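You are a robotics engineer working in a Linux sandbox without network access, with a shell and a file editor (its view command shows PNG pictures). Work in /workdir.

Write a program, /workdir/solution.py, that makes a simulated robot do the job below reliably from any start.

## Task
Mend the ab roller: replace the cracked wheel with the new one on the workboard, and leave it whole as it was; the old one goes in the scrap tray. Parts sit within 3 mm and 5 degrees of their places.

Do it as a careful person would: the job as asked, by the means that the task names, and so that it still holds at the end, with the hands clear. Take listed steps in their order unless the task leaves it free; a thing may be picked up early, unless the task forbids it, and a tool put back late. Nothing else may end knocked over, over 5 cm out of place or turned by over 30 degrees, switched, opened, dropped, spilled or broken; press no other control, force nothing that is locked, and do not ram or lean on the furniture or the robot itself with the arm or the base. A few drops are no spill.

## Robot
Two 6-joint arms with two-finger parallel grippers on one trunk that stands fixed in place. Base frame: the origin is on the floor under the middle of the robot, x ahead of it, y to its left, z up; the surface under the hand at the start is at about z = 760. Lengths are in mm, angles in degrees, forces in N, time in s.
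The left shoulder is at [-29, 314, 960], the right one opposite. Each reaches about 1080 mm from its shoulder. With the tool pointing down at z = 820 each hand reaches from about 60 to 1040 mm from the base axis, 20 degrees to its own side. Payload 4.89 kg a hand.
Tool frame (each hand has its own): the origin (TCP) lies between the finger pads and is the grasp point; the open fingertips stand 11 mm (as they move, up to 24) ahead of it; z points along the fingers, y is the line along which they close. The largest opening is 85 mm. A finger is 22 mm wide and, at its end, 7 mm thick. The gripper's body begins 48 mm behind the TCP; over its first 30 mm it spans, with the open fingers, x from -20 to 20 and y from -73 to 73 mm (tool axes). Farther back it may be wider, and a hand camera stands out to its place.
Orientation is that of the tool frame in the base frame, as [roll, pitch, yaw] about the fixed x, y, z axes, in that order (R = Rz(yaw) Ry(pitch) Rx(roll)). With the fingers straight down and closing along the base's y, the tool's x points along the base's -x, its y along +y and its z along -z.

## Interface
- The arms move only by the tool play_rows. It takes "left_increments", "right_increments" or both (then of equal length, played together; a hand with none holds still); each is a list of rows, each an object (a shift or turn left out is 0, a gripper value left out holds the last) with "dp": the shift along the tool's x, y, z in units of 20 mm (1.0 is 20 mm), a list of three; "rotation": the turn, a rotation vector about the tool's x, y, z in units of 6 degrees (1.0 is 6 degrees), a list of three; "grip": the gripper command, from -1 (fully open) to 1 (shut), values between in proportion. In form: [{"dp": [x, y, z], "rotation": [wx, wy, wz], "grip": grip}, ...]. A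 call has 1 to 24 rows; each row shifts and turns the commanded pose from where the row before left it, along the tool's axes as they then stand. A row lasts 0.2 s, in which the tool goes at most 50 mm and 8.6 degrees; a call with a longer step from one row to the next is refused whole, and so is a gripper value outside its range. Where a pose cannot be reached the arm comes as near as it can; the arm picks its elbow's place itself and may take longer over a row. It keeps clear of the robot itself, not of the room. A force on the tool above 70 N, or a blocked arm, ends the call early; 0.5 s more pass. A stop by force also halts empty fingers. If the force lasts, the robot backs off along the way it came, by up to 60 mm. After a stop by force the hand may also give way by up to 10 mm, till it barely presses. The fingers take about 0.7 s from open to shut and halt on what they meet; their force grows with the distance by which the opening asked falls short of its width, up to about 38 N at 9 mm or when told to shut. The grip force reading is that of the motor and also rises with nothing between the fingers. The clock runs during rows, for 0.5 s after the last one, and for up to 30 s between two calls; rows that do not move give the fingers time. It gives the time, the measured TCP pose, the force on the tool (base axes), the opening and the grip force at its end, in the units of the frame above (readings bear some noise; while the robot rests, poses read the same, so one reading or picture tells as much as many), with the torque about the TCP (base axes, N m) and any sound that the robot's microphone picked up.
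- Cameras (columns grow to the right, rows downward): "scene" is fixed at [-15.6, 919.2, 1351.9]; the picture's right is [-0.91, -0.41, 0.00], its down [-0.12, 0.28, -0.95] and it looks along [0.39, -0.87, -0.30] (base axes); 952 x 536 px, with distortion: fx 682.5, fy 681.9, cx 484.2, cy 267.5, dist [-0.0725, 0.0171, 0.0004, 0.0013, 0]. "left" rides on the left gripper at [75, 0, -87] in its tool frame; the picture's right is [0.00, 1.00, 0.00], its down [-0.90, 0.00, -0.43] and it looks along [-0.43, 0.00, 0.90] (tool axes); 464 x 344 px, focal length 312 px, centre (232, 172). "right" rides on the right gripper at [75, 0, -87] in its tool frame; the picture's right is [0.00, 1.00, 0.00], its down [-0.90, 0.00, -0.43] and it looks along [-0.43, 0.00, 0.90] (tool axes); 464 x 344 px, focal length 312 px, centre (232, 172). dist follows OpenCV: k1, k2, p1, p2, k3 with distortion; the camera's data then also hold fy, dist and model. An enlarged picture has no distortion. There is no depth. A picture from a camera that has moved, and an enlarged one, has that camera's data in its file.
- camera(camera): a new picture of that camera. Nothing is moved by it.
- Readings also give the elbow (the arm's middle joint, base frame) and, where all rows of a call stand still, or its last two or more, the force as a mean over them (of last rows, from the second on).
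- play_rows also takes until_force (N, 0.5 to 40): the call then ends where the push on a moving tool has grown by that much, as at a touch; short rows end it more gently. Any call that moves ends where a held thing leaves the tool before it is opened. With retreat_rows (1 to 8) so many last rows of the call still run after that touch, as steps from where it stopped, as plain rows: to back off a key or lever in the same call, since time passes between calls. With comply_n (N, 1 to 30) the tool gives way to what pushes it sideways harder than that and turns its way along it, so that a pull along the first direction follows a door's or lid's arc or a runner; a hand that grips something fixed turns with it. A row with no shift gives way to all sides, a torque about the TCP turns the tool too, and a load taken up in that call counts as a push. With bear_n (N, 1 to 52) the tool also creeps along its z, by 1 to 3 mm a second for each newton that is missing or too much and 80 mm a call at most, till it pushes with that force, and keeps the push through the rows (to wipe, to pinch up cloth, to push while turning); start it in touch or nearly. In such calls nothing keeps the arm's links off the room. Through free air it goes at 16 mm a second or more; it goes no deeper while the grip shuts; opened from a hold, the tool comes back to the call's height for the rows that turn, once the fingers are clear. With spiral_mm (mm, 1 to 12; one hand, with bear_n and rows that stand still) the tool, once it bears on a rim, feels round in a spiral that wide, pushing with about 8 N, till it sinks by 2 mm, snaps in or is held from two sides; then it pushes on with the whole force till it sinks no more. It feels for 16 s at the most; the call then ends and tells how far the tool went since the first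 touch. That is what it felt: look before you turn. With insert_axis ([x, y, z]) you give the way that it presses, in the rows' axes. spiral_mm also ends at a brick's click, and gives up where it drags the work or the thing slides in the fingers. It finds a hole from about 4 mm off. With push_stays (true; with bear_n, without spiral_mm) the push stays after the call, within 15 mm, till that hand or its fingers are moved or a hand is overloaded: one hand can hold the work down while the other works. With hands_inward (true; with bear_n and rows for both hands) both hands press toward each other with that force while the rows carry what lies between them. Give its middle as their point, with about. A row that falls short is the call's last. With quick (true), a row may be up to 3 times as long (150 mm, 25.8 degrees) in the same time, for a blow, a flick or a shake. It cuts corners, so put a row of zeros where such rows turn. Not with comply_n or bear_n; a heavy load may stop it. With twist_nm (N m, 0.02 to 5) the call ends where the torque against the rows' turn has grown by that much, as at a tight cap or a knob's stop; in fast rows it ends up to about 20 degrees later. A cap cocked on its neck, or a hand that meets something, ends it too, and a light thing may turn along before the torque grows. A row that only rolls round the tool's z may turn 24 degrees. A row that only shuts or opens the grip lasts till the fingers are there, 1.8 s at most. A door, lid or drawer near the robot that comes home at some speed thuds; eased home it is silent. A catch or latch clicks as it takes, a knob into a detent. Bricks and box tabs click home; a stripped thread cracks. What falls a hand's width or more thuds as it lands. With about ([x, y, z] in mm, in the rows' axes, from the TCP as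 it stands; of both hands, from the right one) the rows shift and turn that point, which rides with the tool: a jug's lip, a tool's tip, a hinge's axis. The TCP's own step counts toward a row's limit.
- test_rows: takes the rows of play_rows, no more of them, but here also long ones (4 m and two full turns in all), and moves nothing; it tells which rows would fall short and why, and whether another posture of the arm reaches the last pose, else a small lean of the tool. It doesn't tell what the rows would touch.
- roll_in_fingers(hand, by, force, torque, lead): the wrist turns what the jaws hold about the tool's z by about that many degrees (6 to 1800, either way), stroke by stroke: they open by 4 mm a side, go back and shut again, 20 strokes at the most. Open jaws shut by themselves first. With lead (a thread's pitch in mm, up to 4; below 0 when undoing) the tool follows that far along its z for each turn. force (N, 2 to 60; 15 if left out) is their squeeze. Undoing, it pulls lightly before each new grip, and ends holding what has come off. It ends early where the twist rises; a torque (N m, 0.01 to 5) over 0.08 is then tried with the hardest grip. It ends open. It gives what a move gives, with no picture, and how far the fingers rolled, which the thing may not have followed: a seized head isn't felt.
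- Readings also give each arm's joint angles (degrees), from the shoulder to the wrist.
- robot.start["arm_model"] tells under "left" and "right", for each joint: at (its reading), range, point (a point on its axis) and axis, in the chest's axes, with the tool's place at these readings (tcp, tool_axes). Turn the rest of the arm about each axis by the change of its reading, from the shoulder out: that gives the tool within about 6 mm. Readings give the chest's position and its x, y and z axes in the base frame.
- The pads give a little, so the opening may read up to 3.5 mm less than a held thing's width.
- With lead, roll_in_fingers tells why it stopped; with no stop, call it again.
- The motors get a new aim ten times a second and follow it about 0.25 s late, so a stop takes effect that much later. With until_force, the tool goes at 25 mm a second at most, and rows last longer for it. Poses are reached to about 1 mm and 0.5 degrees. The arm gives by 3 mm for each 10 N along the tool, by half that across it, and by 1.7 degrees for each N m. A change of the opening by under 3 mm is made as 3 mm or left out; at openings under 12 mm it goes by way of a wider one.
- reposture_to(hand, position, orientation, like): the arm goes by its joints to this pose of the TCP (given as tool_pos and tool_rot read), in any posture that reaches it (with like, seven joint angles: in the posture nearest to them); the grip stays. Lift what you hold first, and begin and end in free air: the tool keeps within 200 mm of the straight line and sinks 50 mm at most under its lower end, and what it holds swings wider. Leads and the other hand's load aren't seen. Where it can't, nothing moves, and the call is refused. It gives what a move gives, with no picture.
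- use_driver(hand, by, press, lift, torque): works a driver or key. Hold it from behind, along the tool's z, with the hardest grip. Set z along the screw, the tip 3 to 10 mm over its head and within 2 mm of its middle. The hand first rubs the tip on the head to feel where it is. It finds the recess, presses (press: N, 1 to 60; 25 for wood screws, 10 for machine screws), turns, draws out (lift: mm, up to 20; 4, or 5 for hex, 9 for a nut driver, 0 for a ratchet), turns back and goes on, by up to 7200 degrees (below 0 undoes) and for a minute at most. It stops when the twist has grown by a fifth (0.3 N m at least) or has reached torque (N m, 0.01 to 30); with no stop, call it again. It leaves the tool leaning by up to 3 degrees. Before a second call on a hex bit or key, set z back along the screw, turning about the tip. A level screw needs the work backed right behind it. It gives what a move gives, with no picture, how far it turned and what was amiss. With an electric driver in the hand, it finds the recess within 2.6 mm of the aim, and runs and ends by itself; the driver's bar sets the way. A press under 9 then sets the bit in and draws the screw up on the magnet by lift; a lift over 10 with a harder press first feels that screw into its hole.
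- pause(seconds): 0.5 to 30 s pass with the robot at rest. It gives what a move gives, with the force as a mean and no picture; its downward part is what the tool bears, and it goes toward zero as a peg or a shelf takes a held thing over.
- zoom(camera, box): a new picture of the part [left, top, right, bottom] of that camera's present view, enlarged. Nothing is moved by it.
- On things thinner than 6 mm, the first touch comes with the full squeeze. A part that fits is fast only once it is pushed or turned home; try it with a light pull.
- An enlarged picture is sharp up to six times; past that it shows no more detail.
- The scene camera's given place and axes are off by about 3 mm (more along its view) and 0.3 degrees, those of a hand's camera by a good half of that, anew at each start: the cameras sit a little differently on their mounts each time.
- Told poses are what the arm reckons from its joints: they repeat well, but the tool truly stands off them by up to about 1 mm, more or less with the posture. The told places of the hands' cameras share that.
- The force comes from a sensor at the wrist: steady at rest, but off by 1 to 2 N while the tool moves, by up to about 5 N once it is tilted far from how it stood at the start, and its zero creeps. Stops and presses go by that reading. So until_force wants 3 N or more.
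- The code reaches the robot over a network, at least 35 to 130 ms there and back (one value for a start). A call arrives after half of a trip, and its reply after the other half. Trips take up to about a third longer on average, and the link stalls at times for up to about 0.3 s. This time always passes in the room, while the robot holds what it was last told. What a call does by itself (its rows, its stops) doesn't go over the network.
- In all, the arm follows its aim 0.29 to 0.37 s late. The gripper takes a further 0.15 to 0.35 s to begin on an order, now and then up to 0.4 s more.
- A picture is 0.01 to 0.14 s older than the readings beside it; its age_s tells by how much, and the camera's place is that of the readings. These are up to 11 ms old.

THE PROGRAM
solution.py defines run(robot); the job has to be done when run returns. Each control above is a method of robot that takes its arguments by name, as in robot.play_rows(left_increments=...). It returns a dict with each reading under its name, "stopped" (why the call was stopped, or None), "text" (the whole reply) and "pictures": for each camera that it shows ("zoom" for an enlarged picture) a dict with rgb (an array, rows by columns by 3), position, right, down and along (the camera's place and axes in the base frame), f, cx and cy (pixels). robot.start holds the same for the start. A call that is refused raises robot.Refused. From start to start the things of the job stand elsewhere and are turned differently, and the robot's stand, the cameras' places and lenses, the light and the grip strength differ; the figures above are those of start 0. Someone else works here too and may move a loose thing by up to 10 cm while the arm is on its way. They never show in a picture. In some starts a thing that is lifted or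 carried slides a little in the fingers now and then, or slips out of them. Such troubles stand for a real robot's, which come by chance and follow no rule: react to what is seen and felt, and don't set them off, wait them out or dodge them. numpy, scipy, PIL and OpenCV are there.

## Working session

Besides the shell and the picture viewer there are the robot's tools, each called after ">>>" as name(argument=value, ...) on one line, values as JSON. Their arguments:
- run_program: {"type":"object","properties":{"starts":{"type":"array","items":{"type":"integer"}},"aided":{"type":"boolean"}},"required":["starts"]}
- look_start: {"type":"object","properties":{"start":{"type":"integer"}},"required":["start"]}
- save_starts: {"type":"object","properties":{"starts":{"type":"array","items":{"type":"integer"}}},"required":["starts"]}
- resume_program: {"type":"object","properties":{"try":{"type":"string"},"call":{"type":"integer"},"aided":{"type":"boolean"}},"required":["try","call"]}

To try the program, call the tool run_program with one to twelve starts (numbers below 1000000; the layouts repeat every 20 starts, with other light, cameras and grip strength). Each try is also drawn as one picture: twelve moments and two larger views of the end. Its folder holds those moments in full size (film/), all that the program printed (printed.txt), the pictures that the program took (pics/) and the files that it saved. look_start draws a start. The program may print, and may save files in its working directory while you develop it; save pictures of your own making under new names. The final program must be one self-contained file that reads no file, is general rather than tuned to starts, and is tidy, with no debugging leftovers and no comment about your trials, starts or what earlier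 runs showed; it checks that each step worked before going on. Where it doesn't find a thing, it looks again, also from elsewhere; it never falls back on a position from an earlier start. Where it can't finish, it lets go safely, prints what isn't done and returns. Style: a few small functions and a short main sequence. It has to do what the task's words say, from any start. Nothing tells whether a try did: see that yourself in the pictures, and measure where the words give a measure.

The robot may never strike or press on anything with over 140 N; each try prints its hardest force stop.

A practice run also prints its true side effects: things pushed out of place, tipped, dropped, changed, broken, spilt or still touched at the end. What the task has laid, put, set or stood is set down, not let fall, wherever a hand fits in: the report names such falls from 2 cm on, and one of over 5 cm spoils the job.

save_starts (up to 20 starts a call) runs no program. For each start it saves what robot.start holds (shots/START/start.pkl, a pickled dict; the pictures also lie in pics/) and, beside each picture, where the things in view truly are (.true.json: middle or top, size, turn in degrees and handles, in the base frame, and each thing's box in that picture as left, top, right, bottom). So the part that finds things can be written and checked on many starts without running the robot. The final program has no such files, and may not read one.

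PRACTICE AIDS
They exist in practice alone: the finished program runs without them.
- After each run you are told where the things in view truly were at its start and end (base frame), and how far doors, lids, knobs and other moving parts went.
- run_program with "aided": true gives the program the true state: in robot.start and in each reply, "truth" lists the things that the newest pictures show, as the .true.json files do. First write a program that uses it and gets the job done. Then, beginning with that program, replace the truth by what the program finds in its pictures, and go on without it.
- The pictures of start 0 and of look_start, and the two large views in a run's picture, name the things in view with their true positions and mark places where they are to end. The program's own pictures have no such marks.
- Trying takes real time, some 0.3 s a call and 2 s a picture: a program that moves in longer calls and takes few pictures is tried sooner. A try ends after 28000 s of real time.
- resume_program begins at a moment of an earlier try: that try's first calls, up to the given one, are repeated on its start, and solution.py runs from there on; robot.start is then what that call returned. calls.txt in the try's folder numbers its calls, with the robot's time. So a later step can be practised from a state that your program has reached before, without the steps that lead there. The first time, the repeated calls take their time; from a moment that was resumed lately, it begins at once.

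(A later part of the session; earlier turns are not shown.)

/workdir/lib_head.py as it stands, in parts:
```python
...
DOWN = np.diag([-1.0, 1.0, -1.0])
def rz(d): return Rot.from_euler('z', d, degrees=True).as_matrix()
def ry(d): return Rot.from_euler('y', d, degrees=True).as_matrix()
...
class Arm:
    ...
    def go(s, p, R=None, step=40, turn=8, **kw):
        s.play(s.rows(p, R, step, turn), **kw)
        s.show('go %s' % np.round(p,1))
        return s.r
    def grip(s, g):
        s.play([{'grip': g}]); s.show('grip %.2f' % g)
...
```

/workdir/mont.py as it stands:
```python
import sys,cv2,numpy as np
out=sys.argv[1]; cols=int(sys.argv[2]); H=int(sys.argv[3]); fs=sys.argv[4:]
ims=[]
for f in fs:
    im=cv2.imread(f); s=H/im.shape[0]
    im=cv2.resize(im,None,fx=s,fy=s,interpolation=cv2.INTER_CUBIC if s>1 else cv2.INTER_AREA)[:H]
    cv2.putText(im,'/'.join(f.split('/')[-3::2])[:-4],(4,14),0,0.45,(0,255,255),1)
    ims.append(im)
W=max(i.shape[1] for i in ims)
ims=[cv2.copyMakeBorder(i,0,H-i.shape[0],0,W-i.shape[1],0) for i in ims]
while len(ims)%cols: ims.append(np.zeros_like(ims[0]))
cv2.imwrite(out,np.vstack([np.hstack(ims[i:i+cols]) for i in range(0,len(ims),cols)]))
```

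```bash
cd /workdir; grep -v -e '^left_' -e '^right_' -e '^chest' runs/005_start0/printed.txt | head -40; ls runs/005_start0/pics; cat runs/005_start0/calls.txt | tr '\n' ';'; P=runs/005_start0/pics; python3 mont.py pics/m.png 3 400 $(ls $P/*.png | grep -v /000_)
```

```text
go [ 465. -355. 1100.] | t 2.0 [465.1, -354.4, 1100.2] [179.8, -0.1, -135.1] F [0.1, -0.2, 0.2] M [0.05, 0.02, 0.01] w 85.3 0.1 None
go [ 465. -355. 1025.] | t 3.5 [465.4, -355.4, 1024.9] [-179.8, 0.1, -135.2] F [-0.3, -0.2, 1.0] M [0.06, -0.03, 0.02] w 85.3 0.3 None
grip 1.00 | t 6.0 [465.3, -355.3, 1025.1] [-179.7, 0.2, -135.2] F [-0.5, -0.1, 0.5] M [0.05, -0.02, 0.02] w 32.5 37.4 None
grip 1.00 | t 8.0 [386.9, -29.6, 1251.7] [-180.0, 0.1, -179.9] F [0.1, -0.1, -0.1] M [0.01, 0.01, 0.0] w 0.0 26.0 None
every row is in reach
go [ 465.  -237.8 1045.7] | t 11.5 [464.7, -237.6, 1045.8] [179.8, 44.9, 90.2] F [-0.9, -0.2, 0.1] M [-0.06, -0.04, 0.08] w 0.0 26.3 None
t: 11.5
left joints allow a turn about the tool's z of: [130.0, -210.0]
go [ 465.  -297.8  980.7] | t 13.5 [464.8, -298.0, 981.0] [-179.7, 45.1, 90.0] F [-0.7, 0.0, -0.4] M [-0.1, -0.02, 0.05] w 0.0 27.4 None
go [ 465.  -297.8  955.7] | t 16.0 [465.0, -297.1, 963.7] [179.4, 45.3, 89.3] F [-1.0, -1.0, 1.4] M [-0.03, -0.02, 0.06] w 0.0 27.4 stopped in row 6 (left hand): the force on the tool changed by as much as was asked; the commanded pose now lies on the row's line, as far along as the tool got
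t: 16.0
left joints allow a turn about the tool's z of: [130.0, -210.0]
stopped in row 6 (left hand): the force on the tool changed by as much as was asked; the commanded pose now lies on the row's line, as far along as the tool got
up | t 17.4 [465.3, -355.3, 1025.1] [-179.8, 0.1, -135.2] F [-0.3, 0.1, -4.6] M [-0.02, -0.01, 0.02] w 32.5 37.0 None
    left | t 17.4 [465.1, -297.1, 963.9] [179.7, 44.9, 89.5] F [-0.6, -0.9, 1.1] M [0.06, -0.02, 0.05] w 0.0 26.3 None
up | t 18.7 [465.2, -355.2, 1025.8] [-179.7, 0.1, -135.2] F [0.0, 0.3, -7.7] M [-0.01, 0.02, 0.01] w 32.5 36.5 None
    left | t 18.7 [465.0, -297.5, 964.6] [179.6, 45.0, 89.5] F [-0.6, -0.9, 3.1] M [-0.02, 0.0, 0.01] w 0.0 27.6 None
up | t 20.1 [465.3, -355.3, 1027.4] [-179.7, 0.1, -135.2] F [0.3, 0.2, -12.1] M [0.04, 0.01, -0.01] w 32.5 37.6 None
    left | t 20.1 [465.1, -297.4, 965.9] [179.6, 45.1, 89.4] F [-0.3, -0.5, 5.5] M [-0.05, 0.04, -0.03] w 0.0 28.0 None
up | t 21.5 [465.3, -355.2, 1032.3] [-179.7, 0.2, -135.2] F [-0.2, -0.4, -0.5] M [0.1, -0.01, -0.01] w 32.5 37.3 None
    left | t 21.5 [465.1, -297.0, 964.1] [179.7, 44.9, 89.5] F [-0.7, 0.7, 2.9] M [-0.01, -0.01, 0.03] w 0.0 28.2 None
up | t 22.8 [465.3, -355.3, 1034.7] [-179.8, 0.1, -135.2] F [-0.6, -0.4, -0.5] M [0.06, -0.07, 0.0] w 32.5 37.6 None
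    left | t 22.8 [465.1, -297.0, 964.0] [179.7, 44.9, 89.5] F [-0.6, 0.5, 2.6] M [-0.02, 0.01, 0.02] w 0.0 28.2 None
up | t 24.2 [465.0, -355.2, 1036.6] [-179.7, 0.1, -135.2] F [-0.8, -1.0, -0.5] M [0.11, -0.08, -0.01] w 32.5 37.4 None
    left | t 24.2 [465.1, -297.0, 963.9] [179.7, 44.9, 89.5] F [-0.9, 0.2, 2.6] M [0.04, -0.03, 0.06] w 0.0 28.3 None
up | t 25.6 [465.0, -355.1, 1038.6] [-179.8, 0.1, -135.2] F [0.0, -0.8, -0.7] M [0.12, 0.01, -0.01] w 32.5 36.8 None
    left | t 25.6 [465.2, -297.1, 963.7] [179.7, 44.9, 89.5] F [-0.5, 0.3, 1.6] M [-0.01, -0.02, 0.06] w 0.0 26.5 None
up | t 27.0 [465.2, -355.1, 1040.6] [-179.7, 0.2, -135.2] F [-0.2, -0.4, -0.6] M [0.05, -0.01, -0.02] w 32.5 37.0 None
    left | t 27.0 [465.2, -297.2, 963.7] [179.7, 44.9, 89.5] F [0.0, 0.0, 1.9] M [0.03, 0.02, 0.0] w 0.0 26.3 None
up | t 28.3 [465.1, -355.1, 1043.3] [-179.7, 0.2, -135.2] F [0.2, -0.5, -0.7] M [0.08, 0.04, 0.01] w 32.5 37.9 None
    left | t 28.3 [465.2, -297.2, 963.7] [179.7, 44.9, 89.5] F [-0.5, -0.1, 1.9] M [0.01, -0.02, 0.05] w 0.0 26.5 None
up | t 29.7 [465.2, -355.2, 1046.0] [-179.8, 0.2, -135.2] F [-0.5, -0.2, 0.0] M [0.03, -0.04, 0.01] w 32.5 37.4 None
    left | t 29.7 [465.2, -297.2, 963.7] [179.7, 44.9, 89.5] F [-0.1, -0.3, 1.6] M [0.01, 0.02, 0.02] w 0.0 27.1 None
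up | t 31.1 [465.1, -355.0, 1050.6] [-179.7, 0.2, -135.2] F [0.3, -0.3, -1.3] M [0.05, 0.08, -0.01] w 32.5 37.2 None
    left | t 31.1 [465.2, -297.2, 963.7] [179.7, 44.9, 89.5] F [-0.3, -0.1, 1.7] M [0.01, 0.0, 0.03] w 0.0 26.6 None
up | t 32.5 [465.0, -354.9, 1055.6] [-179.7, 0.1, -135.2] F [0.1, 0.4, -1.3] M [-0.06, 0.03, 0.01] w 32.5 36.9 None
    left | t 32.5 [465.2, -297.2, 963.7] [179.7, 44.9, 89.5] F [-0.5, -0.1, 1.6] M [-0.02, -0.02, 0.04] w 0.0 27.4 None
      wheel [475.0, -170.0, 814.0] -76.0 0
      wheel [465.0, -356.0, 929.0] -90.0 1
      roller grip [465.0, -355.0, 1028.0] -90.0 0
000_left.json
000_left.png
000_right.json
000_right.png
000_scene.json
000_scene.png
010_left.json
010_left.png
011_scene.json
011_scene.png
028_zoom.json
028_zoom.png
029_left.json
029_left.png
031_zoom.json
031_zoom.png
032_left.json
032_left.png
033_right.json
033_right.png
1 2.0 s play_rows;2 3.5 s play_rows;3 6.0 s play_rows;4 8.0 s play_rows;5 8.1 s test_rows;6 11.5 s play_rows;7 13.5 s play_rows;8 13.7 s camera;9 13.8 s camera;10 16.0 s play_rows;11 17.4 s play_rows;12 18.7 s play_rows;13 20.1 s play_rows;14 21.5 s play_rows;15 22.8 s play_rows;16 24.2 s play_rows;17 25.6 s play_rows;18 27.0 s play_rows;19 28.3 s play_rows;20 29.7 s play_rows;21 31.1 s play_rows;22 32.5 s play_rows;23 32.6 s zoom;24 32.8 s camera;25 34.8 s play_rows;26 34.9 s zoom;27 35.0 s camera;28 35.2 s camera;
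```

View /workdir/pics/m.png

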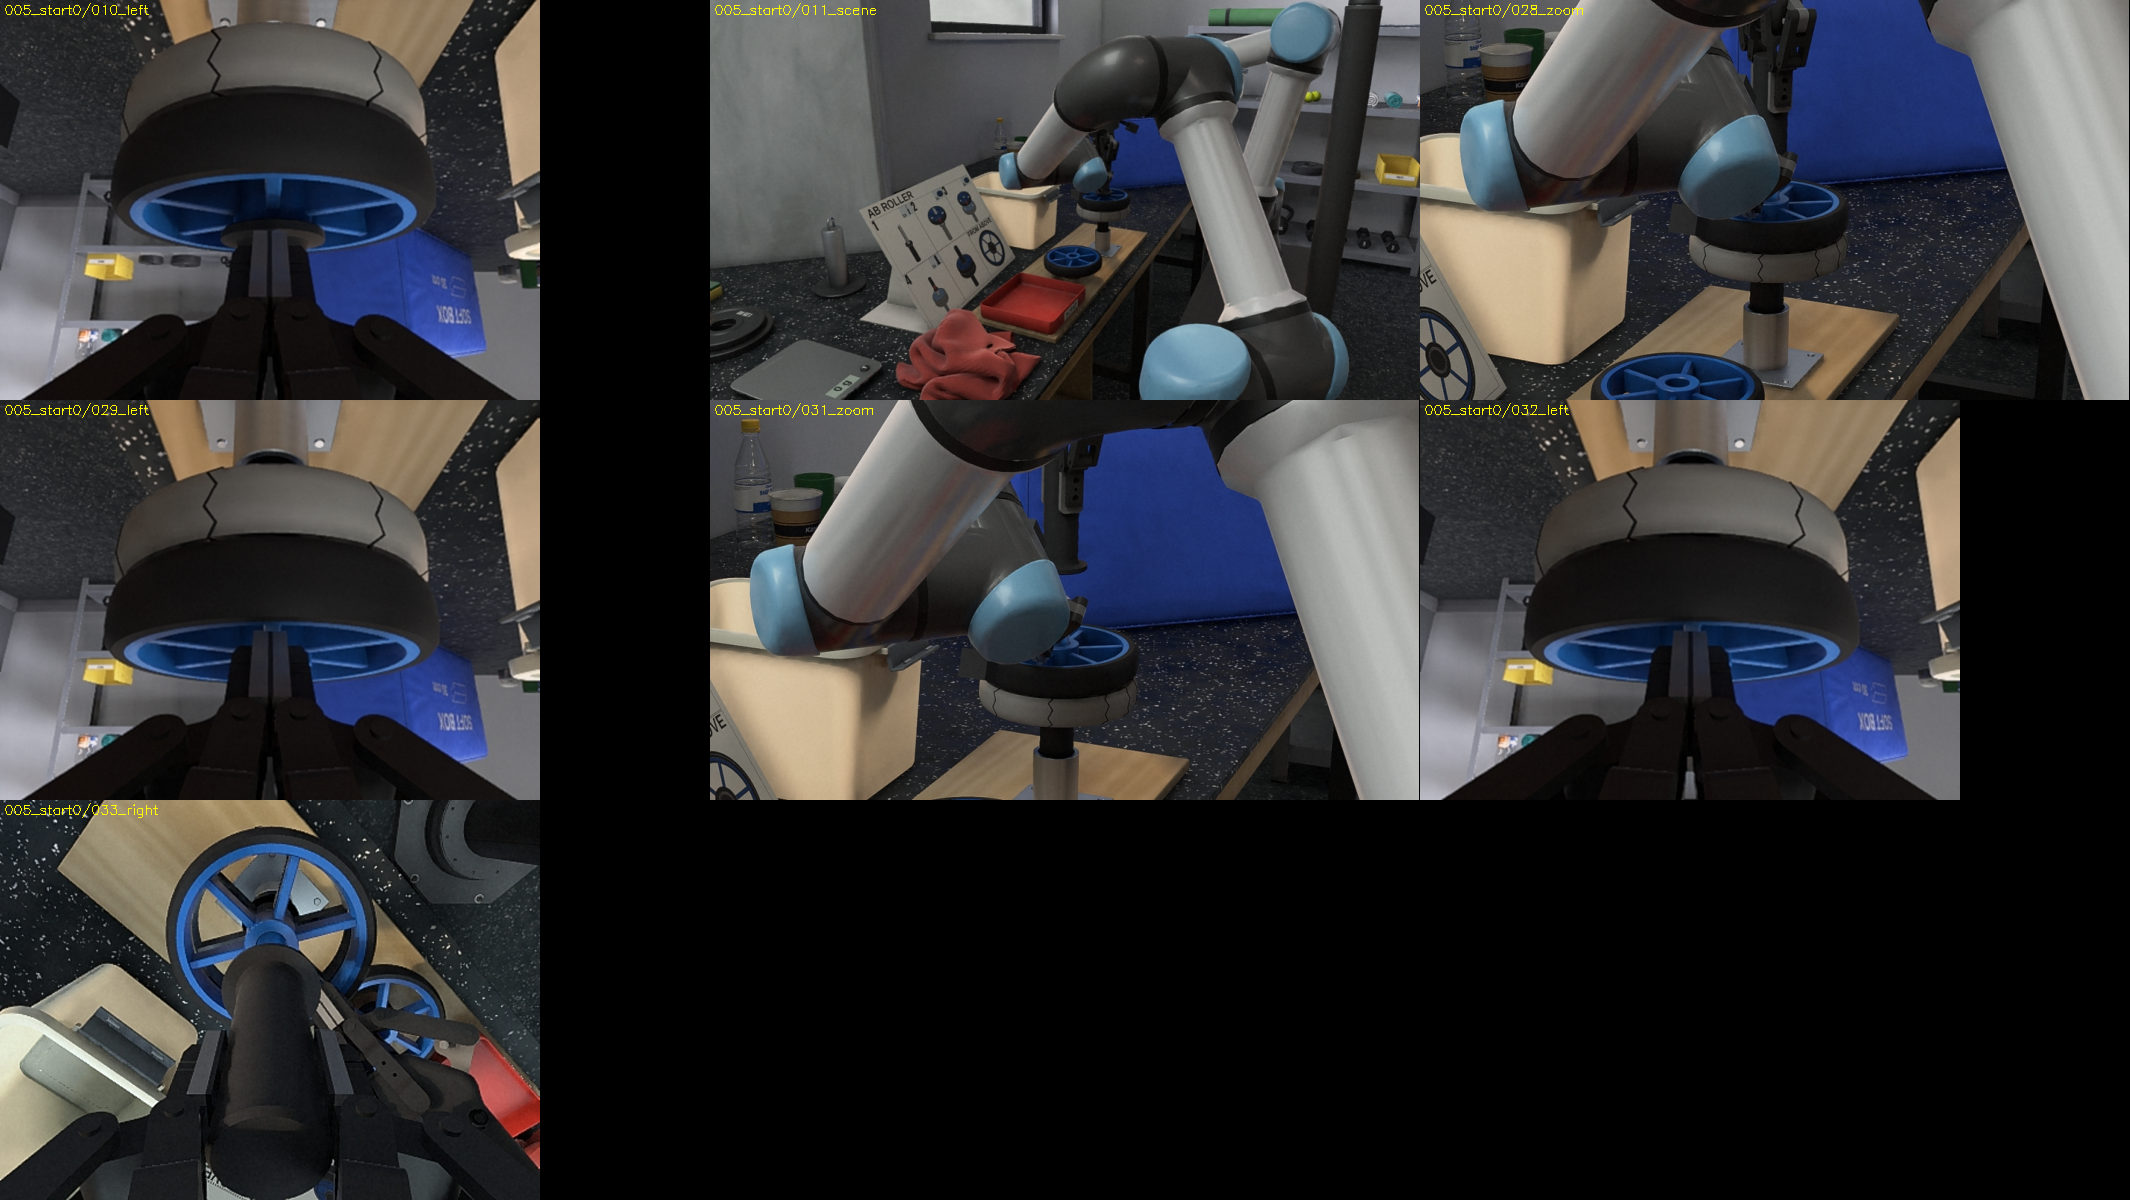

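```bash
cd /workdir; cat lib_head.py > solution.py; cat >> solution.py <<'E'
def truth(r):
    for t in r.get('truth', []):
        if 'wheel' in t['name'] or 'roller' in t['name'] and 'leaf' not in t['name']:
            print('     ', t['name'], t['centre'], t.get('yaw'), t.get('tilt'))
def u(d): return np.array([np.cos(np.radians(d)), np.sin(np.radians(d)), 0])
def run(robot):
    a = Arm(robot, 'right'); l = Arm(robot, 'left')
    def pic(): truth(robot.camera(camera='right'))
    def fine(p,R):
        a.go(p,R); a.go(p,R)
    def opening(w): a.grip(1-2*w/85)
    c = np.array([465,-355,0.])
    Rr = rz(90) @ DOWN
    a.go(c+[0,0,1100], Rr); pic()
    a.go(c+[0,0,1025], Rr, step=20)
    a.grip(1); pic()
    l.r=a.r
    l.grip(1)
    Rl = rz(-30) @ ry(-40) @ DOWN
    tip = c + u(150)*48+[0,0,941]
    tcp = tip - Rl @ [11,0,24]
    l.go(tcp+u(150)*60+[0,0,80], Rl)
    l.go(tcp+[0,0,10], Rl, step=20)
    print(l.r['text'])
    robot.camera(camera='scene')
    l.go(tcp+[0,0,-10], Rl, step=5, until_force=8)
    a.r=l.r
    a.go(c+[0,0,1045], Rr, step=3)
    a.go(c+[0,0,1090], Rr, step=10); pic()
    l.r=a.r
    l.go(tcp+u(150)*60+[0,0,80], Rl)
    l.go([400,350,1200],DOWN)
    a.r=l.r
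    g = c+[20,-150,0]
    a.go(g+[0,0,1090], Rr); a.go(g+[0,0,865], Rr); pic()
    a.go(g+[0,0,845], Rr, step=3, until_force=4); 
    opening(60); a.go(g+[0,0,930], Rr); pic()
    a.go(g+[0,0,1060], Rr)
    R = rz(-90) @ DOWN
    S=42
    def at(hub, z, az=-90): return np.array([hub[0],hub[1],z])+u(az)*S
    a.go(at(c,1060), DOWN); a.go(at(c,1060), R); opening(24); pic()
    fine(at(c,985), R); pic()
    a.go(at(c,945), R, step=10, until_force=8); pic()
    a.grip(1); pic()
    a.go(at(c,1040), R, step=10); pic()
    w = c+[10,-290,0]
    a.go(at(w,1040), R); a.go(at(w,800), R); pic()
    a.go(at(w,780), R, step=3, until_force=4); opening(24); a.go(at(w,840),R); pic()
    a.go(at(w,1040),R)
    a.go(at(c,1040), R); pic()
    fine(at(c,955), R); pic()
    a.go(at(c,915), R, step=10, until_force=8); pic()
    a.grip(1); pic()
    a.go(at(c,1040), R, step=10); pic()
    t = np.array([483,22,0.])
    a.go(at(t,1040), R); pic(); a.go(at(t,850), R); pic()
    a.go(at(t,800), R, step=3, until_force=4); opening(24); a.go(at(t,900),R); pic()
    a.go(at(t,1040),R)
    a.go(at(c,1040), R); pic()
    a.go(at(c,1015), R); pic()
    n = np.array([475,-170,0.]); Rn = rz(-76) @ DOWN
    a.go(at(n,1040,-76), Rn); pic(); fine(at(n,870,-76), Rn); pic()
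    a.go(at(n,830,-76), Rn, step=10, until_force=8); a.grip(1); pic()
    a.go(at(n,1040,-76), Rn); pic()
    fine(at(c,1030), R); pic()
    a.go(at(c,905), R, step=5, until_force=5); pic()
    opening(24); a.go(at(c,1040), R); pic()
    a.go(at(w,1040), R); fine(at(w,830), R); pic()
    a.go(at(w,791), R, step=10, until_force=8); a.grip(1); pic()
    a.go(at(w,1040), R)
    fine(at(c,1030), R); pic()
    a.go(at(c,935), R, step=5, until_force=5); pic()
    opening(24); a.go(at(c,1060), R); pic()
    a.go(g+[0,0,1060], DOWN); a.go(g+[0,0,1060], Rr); opening(70); fine(g+[0,0,930], Rr); pic()
    a.go(g+[0,0,854], Rr, step=10); a.grip(1); pic()
    a.go(g+[0,0,1090], Rr); fine(c+[0,0,1080], Rr); pic()
    for z in [1060,1045,1035,1031,1028,1025,1022,1019,1016]:
        a.go(c+[0,0,z], Rr, step=3)
    pic()
    a.go(c+[0,0,1035], Rr, step=3); pic()
    a.go(c+[0,0,1025], Rr, step=3)
    opening(70); a.go(c+[0,0,1150], Rr); pic()
E
```

```text
(no output)
```

>>> run_program(starts=[0], aided=true)

```text
start 0: the program ran to its end; ended at 181 s after 132 calls; force stops 0; side effects: none; picture: runs/006_start0/film.png
truly, at the start (base frame, mm): wheel middle [475.0, -170.0, 814.0], turned -76.0 degrees; wheel middle [465.0, -355.0, 929.0], turned -90.0 degrees; roller grip middle [465.0, -355.0, 998.0], turned -90.0 degrees; cracked wheel middle [465.0, -355.0, 899.0], turned -90.0 degrees; scrap top [483.0, 22.0, 778.0], turned -90.0 degrees; A-marked box front latch middle [633.0, -373.0, 911.0], turned to 165.0 degrees (shut 0.0, open 165.0); grey latch tongue middle [623.0, -373.0, 904.0], turned to 0.0 degrees (shut 0.0, open 20.0); roller axle middle [465.0, -355.0, 883.0], turned -90.0 degrees
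truly, at the end (base frame, mm): wheel middle [465.0, -356.0, 899.0], turned -93.0 degrees; wheel middle [465.0, -355.0, 929.0], turned -96.0 degrees; roller grip middle [443.0, -372.0, 990.0], turned -146.0 degrees; cracked wheel middle [484.0, 22.0, 793.0], turned -90.0 degrees; scrap top [483.0, 22.0, 778.0], turned -90.0 degrees; roller axle middle [465.0, -356.0, 883.0], turned -94.0 degrees; A-marked box front latch middle [633.0, -373.0, 911.0], turned to 165.0 degrees (shut 0.0, open 165.0); grey latch tongue middle [623.0, -373.0, 904.0], turned to 0.0 degrees (shut 0.0, open 20.0); workboard middle [495.0, -215.0, 798.0], turned -90.0 degrees; red gym shorts middle [502.0, 266.0, 790.0], its own corners (two of the hem, then the upper outer ends) [[458.0, 154.0, 785.0], [431.0, 268.0, 761.0], [578.0, 302.0, 762.0], [478.0, 132.0, 767.0]], the middle of its top edge [625.0, 232.0, 776.0], 19% lying open; A-marked box middle [774.0, -373.0, 848.0], turned 0.0 degrees
truly, parts that move: A-marked box front latch turns from 0 (shut) to 165 (open) degrees: 165 at the start, 165 to 165 on the way, 165 at the end; grey latch tongue turns from 0 (shut) to 20 (open) degrees: 0 at the start, 0 to 0 on the way, 0 at the end; kitchen scale tare button slides from 0 (shut) to 2 (open) mm: -0 at the start, -0 to -0 on the way, -0 at the end
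[464.0, -353.0, 884.0] -92.0 2
go [ 465. -355. 1060.] | t 162.5 [464.4, -354.5, 1057.3] [179.5, 0.7, -90.0] F [-0.2, -1.2, 1.6] M [0.02, 0.01, 0.03] w 32.8 38.1 None
go [ 465. -355. 1045.] | t 164.3 [465.0, -356.5, 1048.7] [-179.7, -0.3, -90.1] F [0.2, -4.3, 9.2] M [-0.3, -0.08, 0.04] w 32.8 37.7 None
go [ 465. -355. 1035.] | t 166.1 [465.9, -356.2, 1040.3] [-179.7, -0.8, -90.1] F [0.0, -7.2, 24.7] M [-0.36, 0.12, 0.03] w 32.8 38.1 None
go [ 465. -355. 1031.] | t 167.6 [465.6, -354.4, 1034.9] [-179.9, 0.1, -89.9] F [-0.9, -5.9, 31.7] M [-0.31, 0.04, 0.04] w 32.8 37.7 None
go [ 465. -355. 1028.] | t 169.0 [465.5, -354.0, 1031.3] [-179.7, 0.3, -89.8] F [-0.1, -4.1, 38.8] M [-0.26, 0.11, 0.04] w 32.8 37.9 None
go [ 465. -355. 1025.] | t 170.4 [464.9, -356.1, 1025.4] [-179.9, -0.4, -90.4] F [0.6, -7.5, 41.3] M [-0.39, 0.0, 0.07] w 32.5 37.8 None
go [ 465. -355. 1022.] | t 171.6 [464.8, -355.4, 1022.6] [179.8, -0.2, -89.9] F [1.7, -10.1, 42.8] M [-0.32, 0.0, 0.06] w 32.5 37.3 None
go [ 465. -355. 1019.] | t 172.8 [465.2, -354.8, 1018.7] [-179.9, 0.2, -89.9] F [0.9, -8.7, 40.6] M [-0.25, 0.09, 0.03] w 32.5 37.6 None
go [ 465. -355. 1016.] | t 173.7 [464.8, -354.7, 1017.3] [-179.8, 0.2, -89.9] F [1.6, -8.7, 42.0] M [-0.24, 0.04, 0.06] w 32.5 37.6 None
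      wheel [465.0, -352.0, 899.0] -92.0 2
      wheel [464.0, -352.0, 930.0] -92.0 1
      roller grip [465.0, -376.0, 995.0] -76.0 45
      cracked wheel [484.0, 22.0, 793.0] -90.0 0
      roller axle [465.0, -353.0, 884.0] -93.0 2
go [ 465. -355. 1035.] | t 175.8 [463.4, -354.4, 1018.0] [179.0, 0.3, -90.3] F [1.7, -6.3, 2.3] M [-0.28, -0.07, 0.04] w 32.5 38.3 None
      wheel [464.0, -352.0, 899.0] -93.0 2
      wheel [464.0, -351.0, 930.0] -96.0 1
      roller grip [463.0, -375.0, 995.0] -76.0 45
      cracked wheel [484.0, 22.0, 793.0] -90.0 0
      roller axle [464.0, -353.0, 884.0] -94.0 2
go [ 465. -355. 1025.] | t 177.3 [464.1, -352.9, 1023.5] [-180.0, 0.5, -89.9] F [-0.5, -0.7, -0.5] M [0.07, -0.03, 0.03] w 32.5 37.9 None
grip -0.65 | t 178.9 [464.1, -352.8, 1023.6] [-180.0, 0.5, -89.9] F [-0.4, -0.4, 0.1] M [0.09, -0.02, 0.03] w 69.9 0.1 None
go [ 465. -355. 1150.] | t 180.5 [465.5, -355.3, 1150.6] [179.9, 0.2, -89.9] F [-0.1, 0.2, -0.2] M [0.0, -0.02, 0.01] w 69.9 0.0 None
      wheel [465.0, -356.0, 899.0] -93.0 0
      wheel [465.0, -355.0, 929.0] -96.0 0
      roller grip [443.0, -372.0, 990.0] -146.0 43
      cracked wheel [484.0, 22.0, 793.0] -90.0 0
      roller axle [465.0, -356.0, 883.0] -94.0 0
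```

```bash
cd /workdir; grep -v -e '^left_' -e '^right_' -e '^chest' runs/006_start0/printed.txt | sed 's/  */ /g; s/stopped in row.*/STOP/; s/\], *\[/][/g; s/, / /g' | awk '/^ /{ if ($0 ~ / 0$/) next } {print}' | cut -c1-170 | head -130;  P=runs/006_start0/pics; python3 mont.py pics/m.png 6 260 $(ls $P/*.png | grep -v /000_)
```

```text
go [ 465. -355. 1100.] | t 3.1 [465.1 -354.9 1100.5] [179.9 -0.3 -89.9] F [-0.3 -0.4 0.2] M [0.07 -0.03 0.03] w 85.3 0.1 None
go [ 465. -355. 1025.] | t 4.9 [465.2 -354.8 1024.5] [-180.0 0.5 -90.0] F [-0.1 0.0 1.2] M [0.02 0.01 0.02] w 85.3 0.2 None
grip 1.00 | t 7.3 [465.1 -354.7 1024.7] [-180.0 0.5 -90.0] F [0.0 -0.1 1.5] M [0.02 0.04 0.02] w 32.8 37.1 None
grip 1.00 | t 9.2 [386.9 -29.6 1251.7] [-180.0 0.1 -179.9] F [0.1 0.1 -0.4] M [-0.02 0.02 -0.01] w 0.0 30.7 None
go [ 365.4 -297.5 1046.5] | t 11.8 [365.4 -296.7 1046.9] [179.8 39.9 150.0] F [0.7 1.9 0.5] M [-0.23 0.08 -0.19] w 0.0 30.7 None
go [ 417.4 -327.5 976.5] | t 13.6 [418.1 -328.0 975.5] [-179.9 40.1 150.3] F [0.0 1.7 0.3] M [-0.22 -0.01 -0.14] w 0.0 30.2 None
t: 13.6
left joints allow a turn about the tool's z of: [200.0 -150.0]
go [ 417.4 -327.5 956.5] | t 15.4 [416.9 -328.1 964.6] [-179.7 40.4 149.9] F [0.9 0.2 1.9] M [-0.1 -0.01 -0.04] w 0.0 30.9 STOP
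go [ 465. -355. 1045.] | t 17.6 [465.4 -354.7 1044.7] [179.9 0.2 -90.0] F [0.0 0.1 -1.5] M [-0.01 0.02 0.0] w 32.8 37.1 None
go [ 465. -355. 1090.] | t 19.3 [464.4 -355.1 1090.2] [-179.9 -0.3 -90.0] F [-0.3 0.1 -0.9] M [0.01 -0.01 0.01] w 32.8 37.3 None
 wheel [465.0 -355.0 929.0] -90.0 1
 roller grip [464.0 -356.0 1063.0] -90.0 1
go [ 365.4 -297.5 1046.5] | t 20.8 [366.1 -297.4 1045.6] [-179.4 39.9 150.4] F [0.6 1.3 -0.4] M [-0.21 -0.02 -0.13] w 0.0 30.7 None
go [ 400 350 1200] | t 25.0 [399.3 349.1 1202.5] [-179.9 0.3 179.9] F [-0.5 0.0 -1.1] M [0.04 -0.06 0.0] w 0.0 30.5 None
go [ 485. -505. 1090.] | t 26.6 [484.6 -505.8 1090.2] [-179.8 0.2 -90.0] F [-0.7 0.1 -0.5] M [0.01 -0.09 0.02] w 32.8 38.0 None
go [ 485. -505. 865.] | t 28.7 [484.8 -504.8 864.6] [-179.9 -0.1 -90.0] F [-0.7 -0.8 -0.3] M [0.14 -0.09 0.03] w 32.8 37.6 None
 roller grip [485.0 -505.0 838.0] -90.0 1
go [ 485. -505. 845.] | t 30.8 [484.8 -504.9 854.2] [-179.9 -0.1 -90.0] F [-0.5 -0.4 0.4] M [0.09 -0.1 0.01] w 32.8 37.4 STOP
grip -0.41 | t 32.1 [484.8 -504.8 854.2] [-179.9 -0.1 -90.0] F [-0.7 -0.2 0.6] M [0.06 -0.07 0.01] w 60.3 0.1 None
go [ 485. -505. 930.] | t 33.3 [484.9 -505.0 930.4] [179.6 0.1 -90.0] F [-0.4 -0.6 0.0] M [0.13 -0.02 0.0] w 60.3 0.1 None
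go [ 485. -505. 1060.] | t 35.0 [485.0 -505.1 1059.1] [179.9 -0.1 -90.0] F [-0.4 0.0 -0.3] M [0.01 -0.05 0.02] w 60.3 0.1 None
go [ 465. -397. 1060.] | t 38.2 [464.8 -396.5 1060.4] [-179.9 0.1 -179.8] F [-0.3 -0.2 0.3] M [0.06 -0.03 0.02] w 60.3 0.0 None
go [ 465. -397. 1060.] | t 41.4 [465.0 -396.7 1060.6] [-179.9 0.0 89.7] F [-0.5 -0.5 0.6] M [0.09 -0.06 0.02] w 60.3 0.1 None
grip 0.44 | t 43.0 [465.0 -396.7 1060.6] [-179.9 0.0 89.7] F [-0.5 -0.4 0.6] M [0.08 -0.07 0.02] w 23.7 0.2 None
go [ 465. -397. 985.] | t 44.3 [465.5 -396.7 984.7] [179.8 -0.2 90.2] F [0.0 -0.6 0.7] M [0.1 0.01 0.04] w 23.7 0.1 None
go [ 465. -397. 985.] | t 45.2 [465.1 -397.1 985.8] [-179.9 0.0 89.7] F [0.4 -0.3 0.6] M [0.09 0.07 0.01] w 23.7 0.1 None
go [ 465. -397. 945.] | t 47.8 [465.0 -397.1 944.3] [-179.8 0.0 90.2] F [-0.5 0.0 1.1] M [0.01 -0.07 0.02] w 23.7 0.1 None
grip 1.00 | t 49.3 [465.0 -397.1 944.4] [-179.9 0.0 90.2] F [-0.2 -0.1 1.3] M [0.01 -0.08 0.01] w 6.0 37.7 None
go [ 465. -397. 1040.] | t 52.4 [464.7 -397.3 1040.2] [179.9 0.0 89.8] F [-0.2 -0.4 -1.6] M [0.01 -0.05 -0.02] w 6.0 37.2 None
go [ 475. -687. 1040.] | t 55.1 [476.3 -687.3 1040.5] [179.9 0.2 90.2] F [0.3 -0.1 -1.5] M [-0.01 0.06 0.01] w 6.0 36.3 None
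go [ 475. -687. 800.] | t 57.5 [475.0 -686.1 799.6] [-180.0 0.1 90.2] F [-0.2 -0.3 -1.2] M [0.0 -0.01 0.02] w 6.0 37.0 None
go [ 475. -687. 780.] | t 59.4 [475.0 -686.4 790.2] [180.0 -0.1 89.8] F [0.5 0.1 2.1] M [0.01 0.13 0.0] w 6.0 37.0 STOP
grip 0.44 | t 60.8 [475.0 -686.4 790.2] [180.0 -0.1 89.8] F [0.3 -0.1 1.0] M [0.05 0.09 0.0] w 23.9 0.0 None
go [ 475. -687. 840.] | t 62.0 [474.3 -687.0 840.1] [180.0 -0.1 89.8] F [0.3 -0.4 0.1] M [0.1 0.07 0.0] w 23.9 0.1 None
go [ 475. -687. 1040.] | t 64.0 [475.5 -686.6 1040.2] [179.9 0.0 90.2] F [-0.2 0.0 -0.2] M [0.02 -0.03 0.01] w 23.9 0.1 None
go [ 465. -397. 1040.] | t 66.4 [464.0 -397.2 1040.0] [-179.8 0.2 89.8] F [-0.2 -0.5 0.4] M [0.1 -0.02 -0.01] w 23.9 0.1 None
go [ 465. -397. 955.] | t 67.9 [466.6 -396.8 955.0] [179.9 -0.3 90.3] F [0.2 0.1 0.4] M [0.01 0.02 0.01] w 23.9 0.1 None
go [ 465. -397. 955.] | t 68.8 [465.0 -397.2 954.6] [179.7 0.2 89.8] F [-0.3 0.6 0.4] M [-0.06 -0.01 0.0] w 23.9 0.0 None
go [ 465. -397. 915.] | t 71.4 [464.7 -397.0 915.7] [-179.6 -0.1 89.8] F [-0.3 0.2 0.1] M [-0.02 -0.01 0.01] w 23.9 0.1 None
grip 1.00 | t 73.1 [464.9 -397.1 915.9] [-179.8 -0.1 90.2] F [0.3 -0.2 0.8] M [0.0 -0.14 -0.01] w 6.0 36.7 None
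 roller axle [464.0 -355.0 884.0] -91.0 1
go [ 465. -397. 1040.] | t 76.6 [464.8 -396.7 1038.7] [-179.9 0.2 89.8] F [0.3 -0.2 -1.6] M [-0.02 0.06 0.0] w 6.0 36.7 None
go [ 483. -20. 1040.] | t 79.5 [482.0 -19.6 1041.3] [179.8 0.0 90.1] F [-0.3 -0.2 -1.3] M [0.0 -0.03 0.01] w 6.0 36.9 None
go [483. -20. 850.] | t 81.4 [483.3 -19.6 849.8] [179.8 0.0 90.1] F [0.5 -0.2 -0.9] M [-0.03 0.07 0.03] w 6.0 37.2 None
go [483. -20. 800.] | t 85.5 [483.4 -19.7 809.4] [-179.9 -0.4 90.1] F [0.2 0.5 0.6] M [-0.05 0.0 0.0] w 6.0 36.9 STOP
grip 0.44 | t 86.9 [483.4 -19.7 809.4] [-179.9 -0.4 89.6] F [-0.1 0.8 1.1] M [-0.09 0.02 0.01] w 23.9 0.1 None
go [483. -20. 900.] | t 88.3 [483.0 -19.2 900.4] [-179.9 0.1 90.1] F [-0.4 0.3 -0.2] M [-0.01 -0.03 0.02] w 23.9 0.0 None
go [ 483. -20. 1040.] | t 90.0 [482.4 -20.1 1039.7] [180.0 0.1 90.1] F [-0.1 -0.3 0.0] M [0.06 0.0 0.01] w 23.9 0.0 None
go [ 465. -397. 1040.] | t 92.8 [464.8 -397.5 1039.6] [-180.0 -0.1 90.1] F [0.1 -0.2 0.4] M [0.04 0.01 0.01] w 23.9 0.0 None
go [ 465. -397. 1015.] | t 93.9 [465.7 -397.0 1015.6] [-179.9 0.1 90.1] F [-0.3 -0.5 0.7] M [0.08 -0.03 0.02] w 23.9 0.0 None
go [ 485.2 -210.8 1040. ] | t 95.8 [486.1 -209.9 1040.0] [179.9 0.0 103.8] F [0.0 0.2 0.2] M [0.0 0.02 0.01] w 23.9 0.0 None
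go [ 485.2 -210.8 870. ] | t 97.7 [484.2 -211.5 869.7] [180.0 0.0 103.8] F [0.3 0.2 0.0] M [0.01 0.06 0.0] w 23.9 0.1 None
go [ 485.2 -210.8 870. ] | t 98.6 [485.2 -211.0 869.8] [179.9 0.0 104.3] F [0.5 0.0 0.9] M [0.04 0.11 0.02] w 23.9 0.2 None
go [ 485.2 -210.8 830. ] | t 101.2 [485.3 -210.4 830.3] [-180.0 0.0 103.8] F [-0.1 -0.4 0.1] M [0.08 0.01 0.02] w 23.9 0.0 None
grip 1.00 | t 102.5 [485.3 -210.4 830.2] [-180.0 0.0 103.8] F [0.2 -1.0 0.1] M [0.13 0.06 0.03] w 6.0 36.9 None
go [ 485.2 -210.8 1040. ] | t 104.7 [485.6 -210.4 1040.5] [-180.0 0.1 103.8] F [0.3 -0.1 -1.9] M [-0.02 0.05 -0.01] w 6.0 36.9 None
go [ 465. -397. 1030.] | t 106.6 [465.7 -397.7 1029.6] [-179.6 -0.2 90.2] F [0.7 0.9 -1.7] M [-0.17 0.1 0.01] w 6.0 37.0 None
go [ 465. -397. 1030.] | t 107.6 [465.6 -396.6 1030.2] [179.7 0.2 90.2] F [1.0 -0.3 -1.7] M [-0.01 0.15 0.0] w 6.0 36.9 None
go [ 465. -397. 905.] | t 114.4 [465.6 -396.7 915.5] [-180.0 -0.2 89.7] F [0.4 -0.3 0.7] M [0.06 0.01 0.02] w 6.0 36.7 STOP
grip 0.44 | t 115.9 [465.6 -396.7 915.5] [-180.0 -0.2 89.7] F [0.3 -0.5 0.8] M [0.1 0.04 0.03] w 23.9 0.1 None
go [ 465. -397. 1040.] | t 117.5 [465.5 -396.6 1040.0] [-179.9 0.1 90.2] F [-0.5 -0.4 -0.6] M [0.07 -0.05 0.02] w 23.9 0.2 None
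go [ 475. -687. 1040.] | t 120.0 [474.9 -687.2 1039.6] [-179.8 0.0 90.2] F [0.4 0.1 0.2] M [-0.01 0.09 0.02] w 23.9 0.1 None
go [ 475. -687. 830.] | t 122.0 [475.9 -686.7 830.2] [179.8 -0.1 89.7] F [-0.6 -0.2 0.5] M [0.05 -0.05 0.02] w 23.9 0.0 None
go [ 475. -687. 830.] | t 123.0 [474.9 -687.1 830.3] [-179.9 0.1 90.2] F [-0.2 0.0 0.9] M [0.02 -0.01 0.01] w 23.9 0.0 None
go [ 475. -687. 791.] | t 125.4 [475.2 -687.3 791.1] [-179.9 0.1 90.1] F [0.1 -0.1 1.3] M [0.01 0.05 0.01] w 23.9 0.0 None
grip 1.00 | t 127.0 [475.2 -687.3 791.2] [180.0 0.1 90.1] F [0.4 0.1 1.7] M [-0.02 0.06 0.01] w 6.0 36.8 None
go [ 475. -687. 1040.] | t 129.3 [474.1 -687.3 1040.0] [-179.9 0.1 90.1] F [0.5 -0.1 -1.9] M [-0.04 0.07 0.02] w 6.0 37.3 None
go [ 465. -397. 1030.] | t 131.7 [466.5 -396.6 1030.2] [179.8 -0.1 89.6] F [-0.1 -0.8 -1.5] M [0.09 -0.02 0.03] w 6.0 36.7 None
go [ 465. -397. 1030.] | t 132.7 [465.6 -397.6 1030.0] [179.8 0.0 90.1] F [-0.1 -0.7 -1.1] M [0.05 0.01 0.02] w 6.0 36.5 None
go [ 465. -397. 935.] | t 137.6 [465.7 -397.8 944.9] [179.8 -0.1 90.1] F [0.4 -0.5 1.7] M [0.06 0.06 0.03] w 6.0 37.2 STOP
grip 0.44 | t 139.1 [465.7 -397.7 944.9] [-179.7 0.1 90.1] F [0.6 -0.7 0.7] M [0.15 0.1 0.03] w 23.9 0.0 None
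go [ 465. -397. 1060.] | t 140.4 [464.1 -396.9 1060.5] [179.8 -0.1 90.0] F [-0.1 -0.2 -0.3] M [0.06 0.01 0.0] w 23.9 0.1 None
go [ 485. -505. 1060.] | t 143.8 [485.1 -505.5 1059.9] [179.9 -0.1 -179.9] F [-0.2 0.0 0.2] M [0.0 0.01 0.01] w 23.9 0.0 None
go [ 485. -505. 1060.] | t 146.9 [485.2 -505.3 1059.9] [179.8 -0.1 -90.0] F [0.2 0.6 0.2] M [-0.07 0.06 0.03] w 23.9 0.0 None
grip -0.65 | t 148.7 [485.2 -505.3 1060.0] [179.8 -0.1 -90.0] F [0.2 0.7 0.0] M [-0.08 0.06 0.03] w 70.5 0.0 None
go [ 485. -505. 930.] | t 150.3 [485.7 -504.7 929.7] [-179.9 -0.1 -90.0] F [0.4 0.0 0.3] M [0.01 0.06 0.01] w 70.5 0.0 None
go [ 485. -505. 930.] | t 151.3 [484.8 -505.2 929.7] [-180.0 0.3 -90.0] F [0.0 0.3 -0.3] M [-0.01 0.02 0.01] w 70.5 0.0 None
go [ 485. -505. 854.] | t 153.8 [484.7 -505.1 854.1] [-179.9 -0.1 -90.0] F [0.7 -0.9 0.8] M [0.14 0.11 0.02] w 70.5 0.1 None
grip 1.00 | t 155.4 [484.6 -505.1 854.2] [-179.9 -0.1 -90.0] F [0.6 -0.8 1.2] M [0.13 0.13 0.02] w 32.8 37.7 None
go [ 485. -505. 1090.] | t 157.6 [485.4 -504.8 1090.3] [-179.9 -0.1 -90.0] F [0.3 -0.3 -0.3] M [0.08 0.08 0.03] w 32.8 37.8 None
go [ 465. -355. 1080.] | t 159.2 [465.8 -356.1 1082.0] [-179.6 -0.9 -90.0] F [1.6 -4.7 3.4] M [-0.38 -0.16 0.03] w 32.8 37.7 None
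go [ 465. -355. 1080.] | t 160.2 [464.9 -353.9 1080.7] [179.9 0.3 -90.0] F [1.4 -4.4 2.7] M [-0.36 -0.12 0.04] w 32.8 38.0 None
 wheel [464.0 -353.0 899.0] -91.0 2
 wheel [464.0 -352.0 929.0] -91.0 2
 roller grip [464.0 -364.0 1038.0] -87.0 23
 roller axle [464.0 -353.0 884.0] -92.0 2
go [ 465. -355. 1060.] | t 162.5 [464.4 -354.5 1057.3] [179.5 0.7 -90.0] F [-0.2 -1.2 1.6] M [0.02 0.01 0.03] w 32.8 38.1 None
go [ 465. -355. 1045.] | t 164.3 [465.0 -356.5 1048.7] [-179.7 -0.3 -90.1] F [0.2 -4.3 9.2] M [-0.3 -0.08 0.04] w 32.8 37.7 None
go [ 465. -355. 1035.] | t 166.1 [465.9 -356.2 1040.3] [-179.7 -0.8 -90.1] F [0.0 -7.2 24.7] M [-0.36 0.12 0.03] w 32.8 38.1 None
go [ 465. -355. 1031.] | t 167.6 [465.6 -354.4 1034.9] [-179.9 0.1 -89.9] F [-0.9 -5.9 31.7] M [-0.31 0.04 0.04] w 32.8 37.7 None
go [ 465. -355. 1028.] | t 169.0 [465.5 -354.0 1031.3] [-179.7 0.3 -89.8] F [-0.1 -4.1 38.8] M [-0.26 0.11 0.04] w 32.8 37.9 None
go [ 465. -355. 1025.] | t 170.4 [464.9 -356.1 1025.4] [-179.9 -0.4 -90.4] F [0.6 -7.5 41.3] M [-0.39 0.0 0.07] w 32.5 37.8 None
go [ 465. -355. 1022.] | t 171.6 [464.8 -355.4 1022.6] [179.8 -0.2 -89.9] F [1.7 -10.1 42.8] M [-0.32 0.0 0.06] w 32.5 37.3 None
go [ 465. -355. 1019.] | t 172.8 [465.2 -354.8 1018.7] [-179.9 0.2 -89.9] F [0.9 -8.7 40.6] M [-0.25 0.09 0.03] w 32.5 37.6 None
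go [ 465. -355. 1016.] | t 173.7 [464.8 -354.7 1017.3] [-179.8 0.2 -89.9] F [1.6 -8.7 42.0] M [-0.24 0.04 0.06] w 32.5 37.6 None
 wheel [465.0 -352.0 899.0] -92.0 2
 wheel [464.0 -352.0 930.0] -92.0 1
 roller grip [465.0 -376.0 995.0] -76.0 45
 roller axle [465.0 -353.0 884.0] -93.0 2
go [ 465. -355. 1035.] | t 175.8 [463.4 -354.4 1018.0] [179.0 0.3 -90.3] F [1.7 -6.3 2.3] M [-0.28 -0.07 0.04] w 32.5 38.3 None
 wheel [464.0 -352.0 899.0] -93.0 2
 wheel [464.0 -351.0 930.0] -96.0 1
 roller grip [463.0 -375.0 995.0] -76.0 45
 roller axle [464.0 -353.0 884.0] -94.0 2
go [ 465. -355. 1025.] | t 177.3 [464.1 -352.9 1023.5] [-180.0 0.5 -89.9] F [-0.5 -0.7 -0.5] M [0.07 -0.03 0.03] w 32.5 37.9 None
grip -0.65 | t 178.9 [464.1 -352.8 1023.6] [-180.0 0.5 -89.9] F [-0.4 -0.4 0.1] M [0.09 -0.02 0.03] w 69.9 0.1 None
go [ 465. -355. 1150.] | t 180.5 [465.5 -355.3 1150.6] [179.9 0.2 -89.9] F [-0.1 0.2 -0.2] M [0.0 -0.02 0.01] w 69.9 0.0 None
 roller grip [443.0 -372.0 990.0] -146.0 43
```

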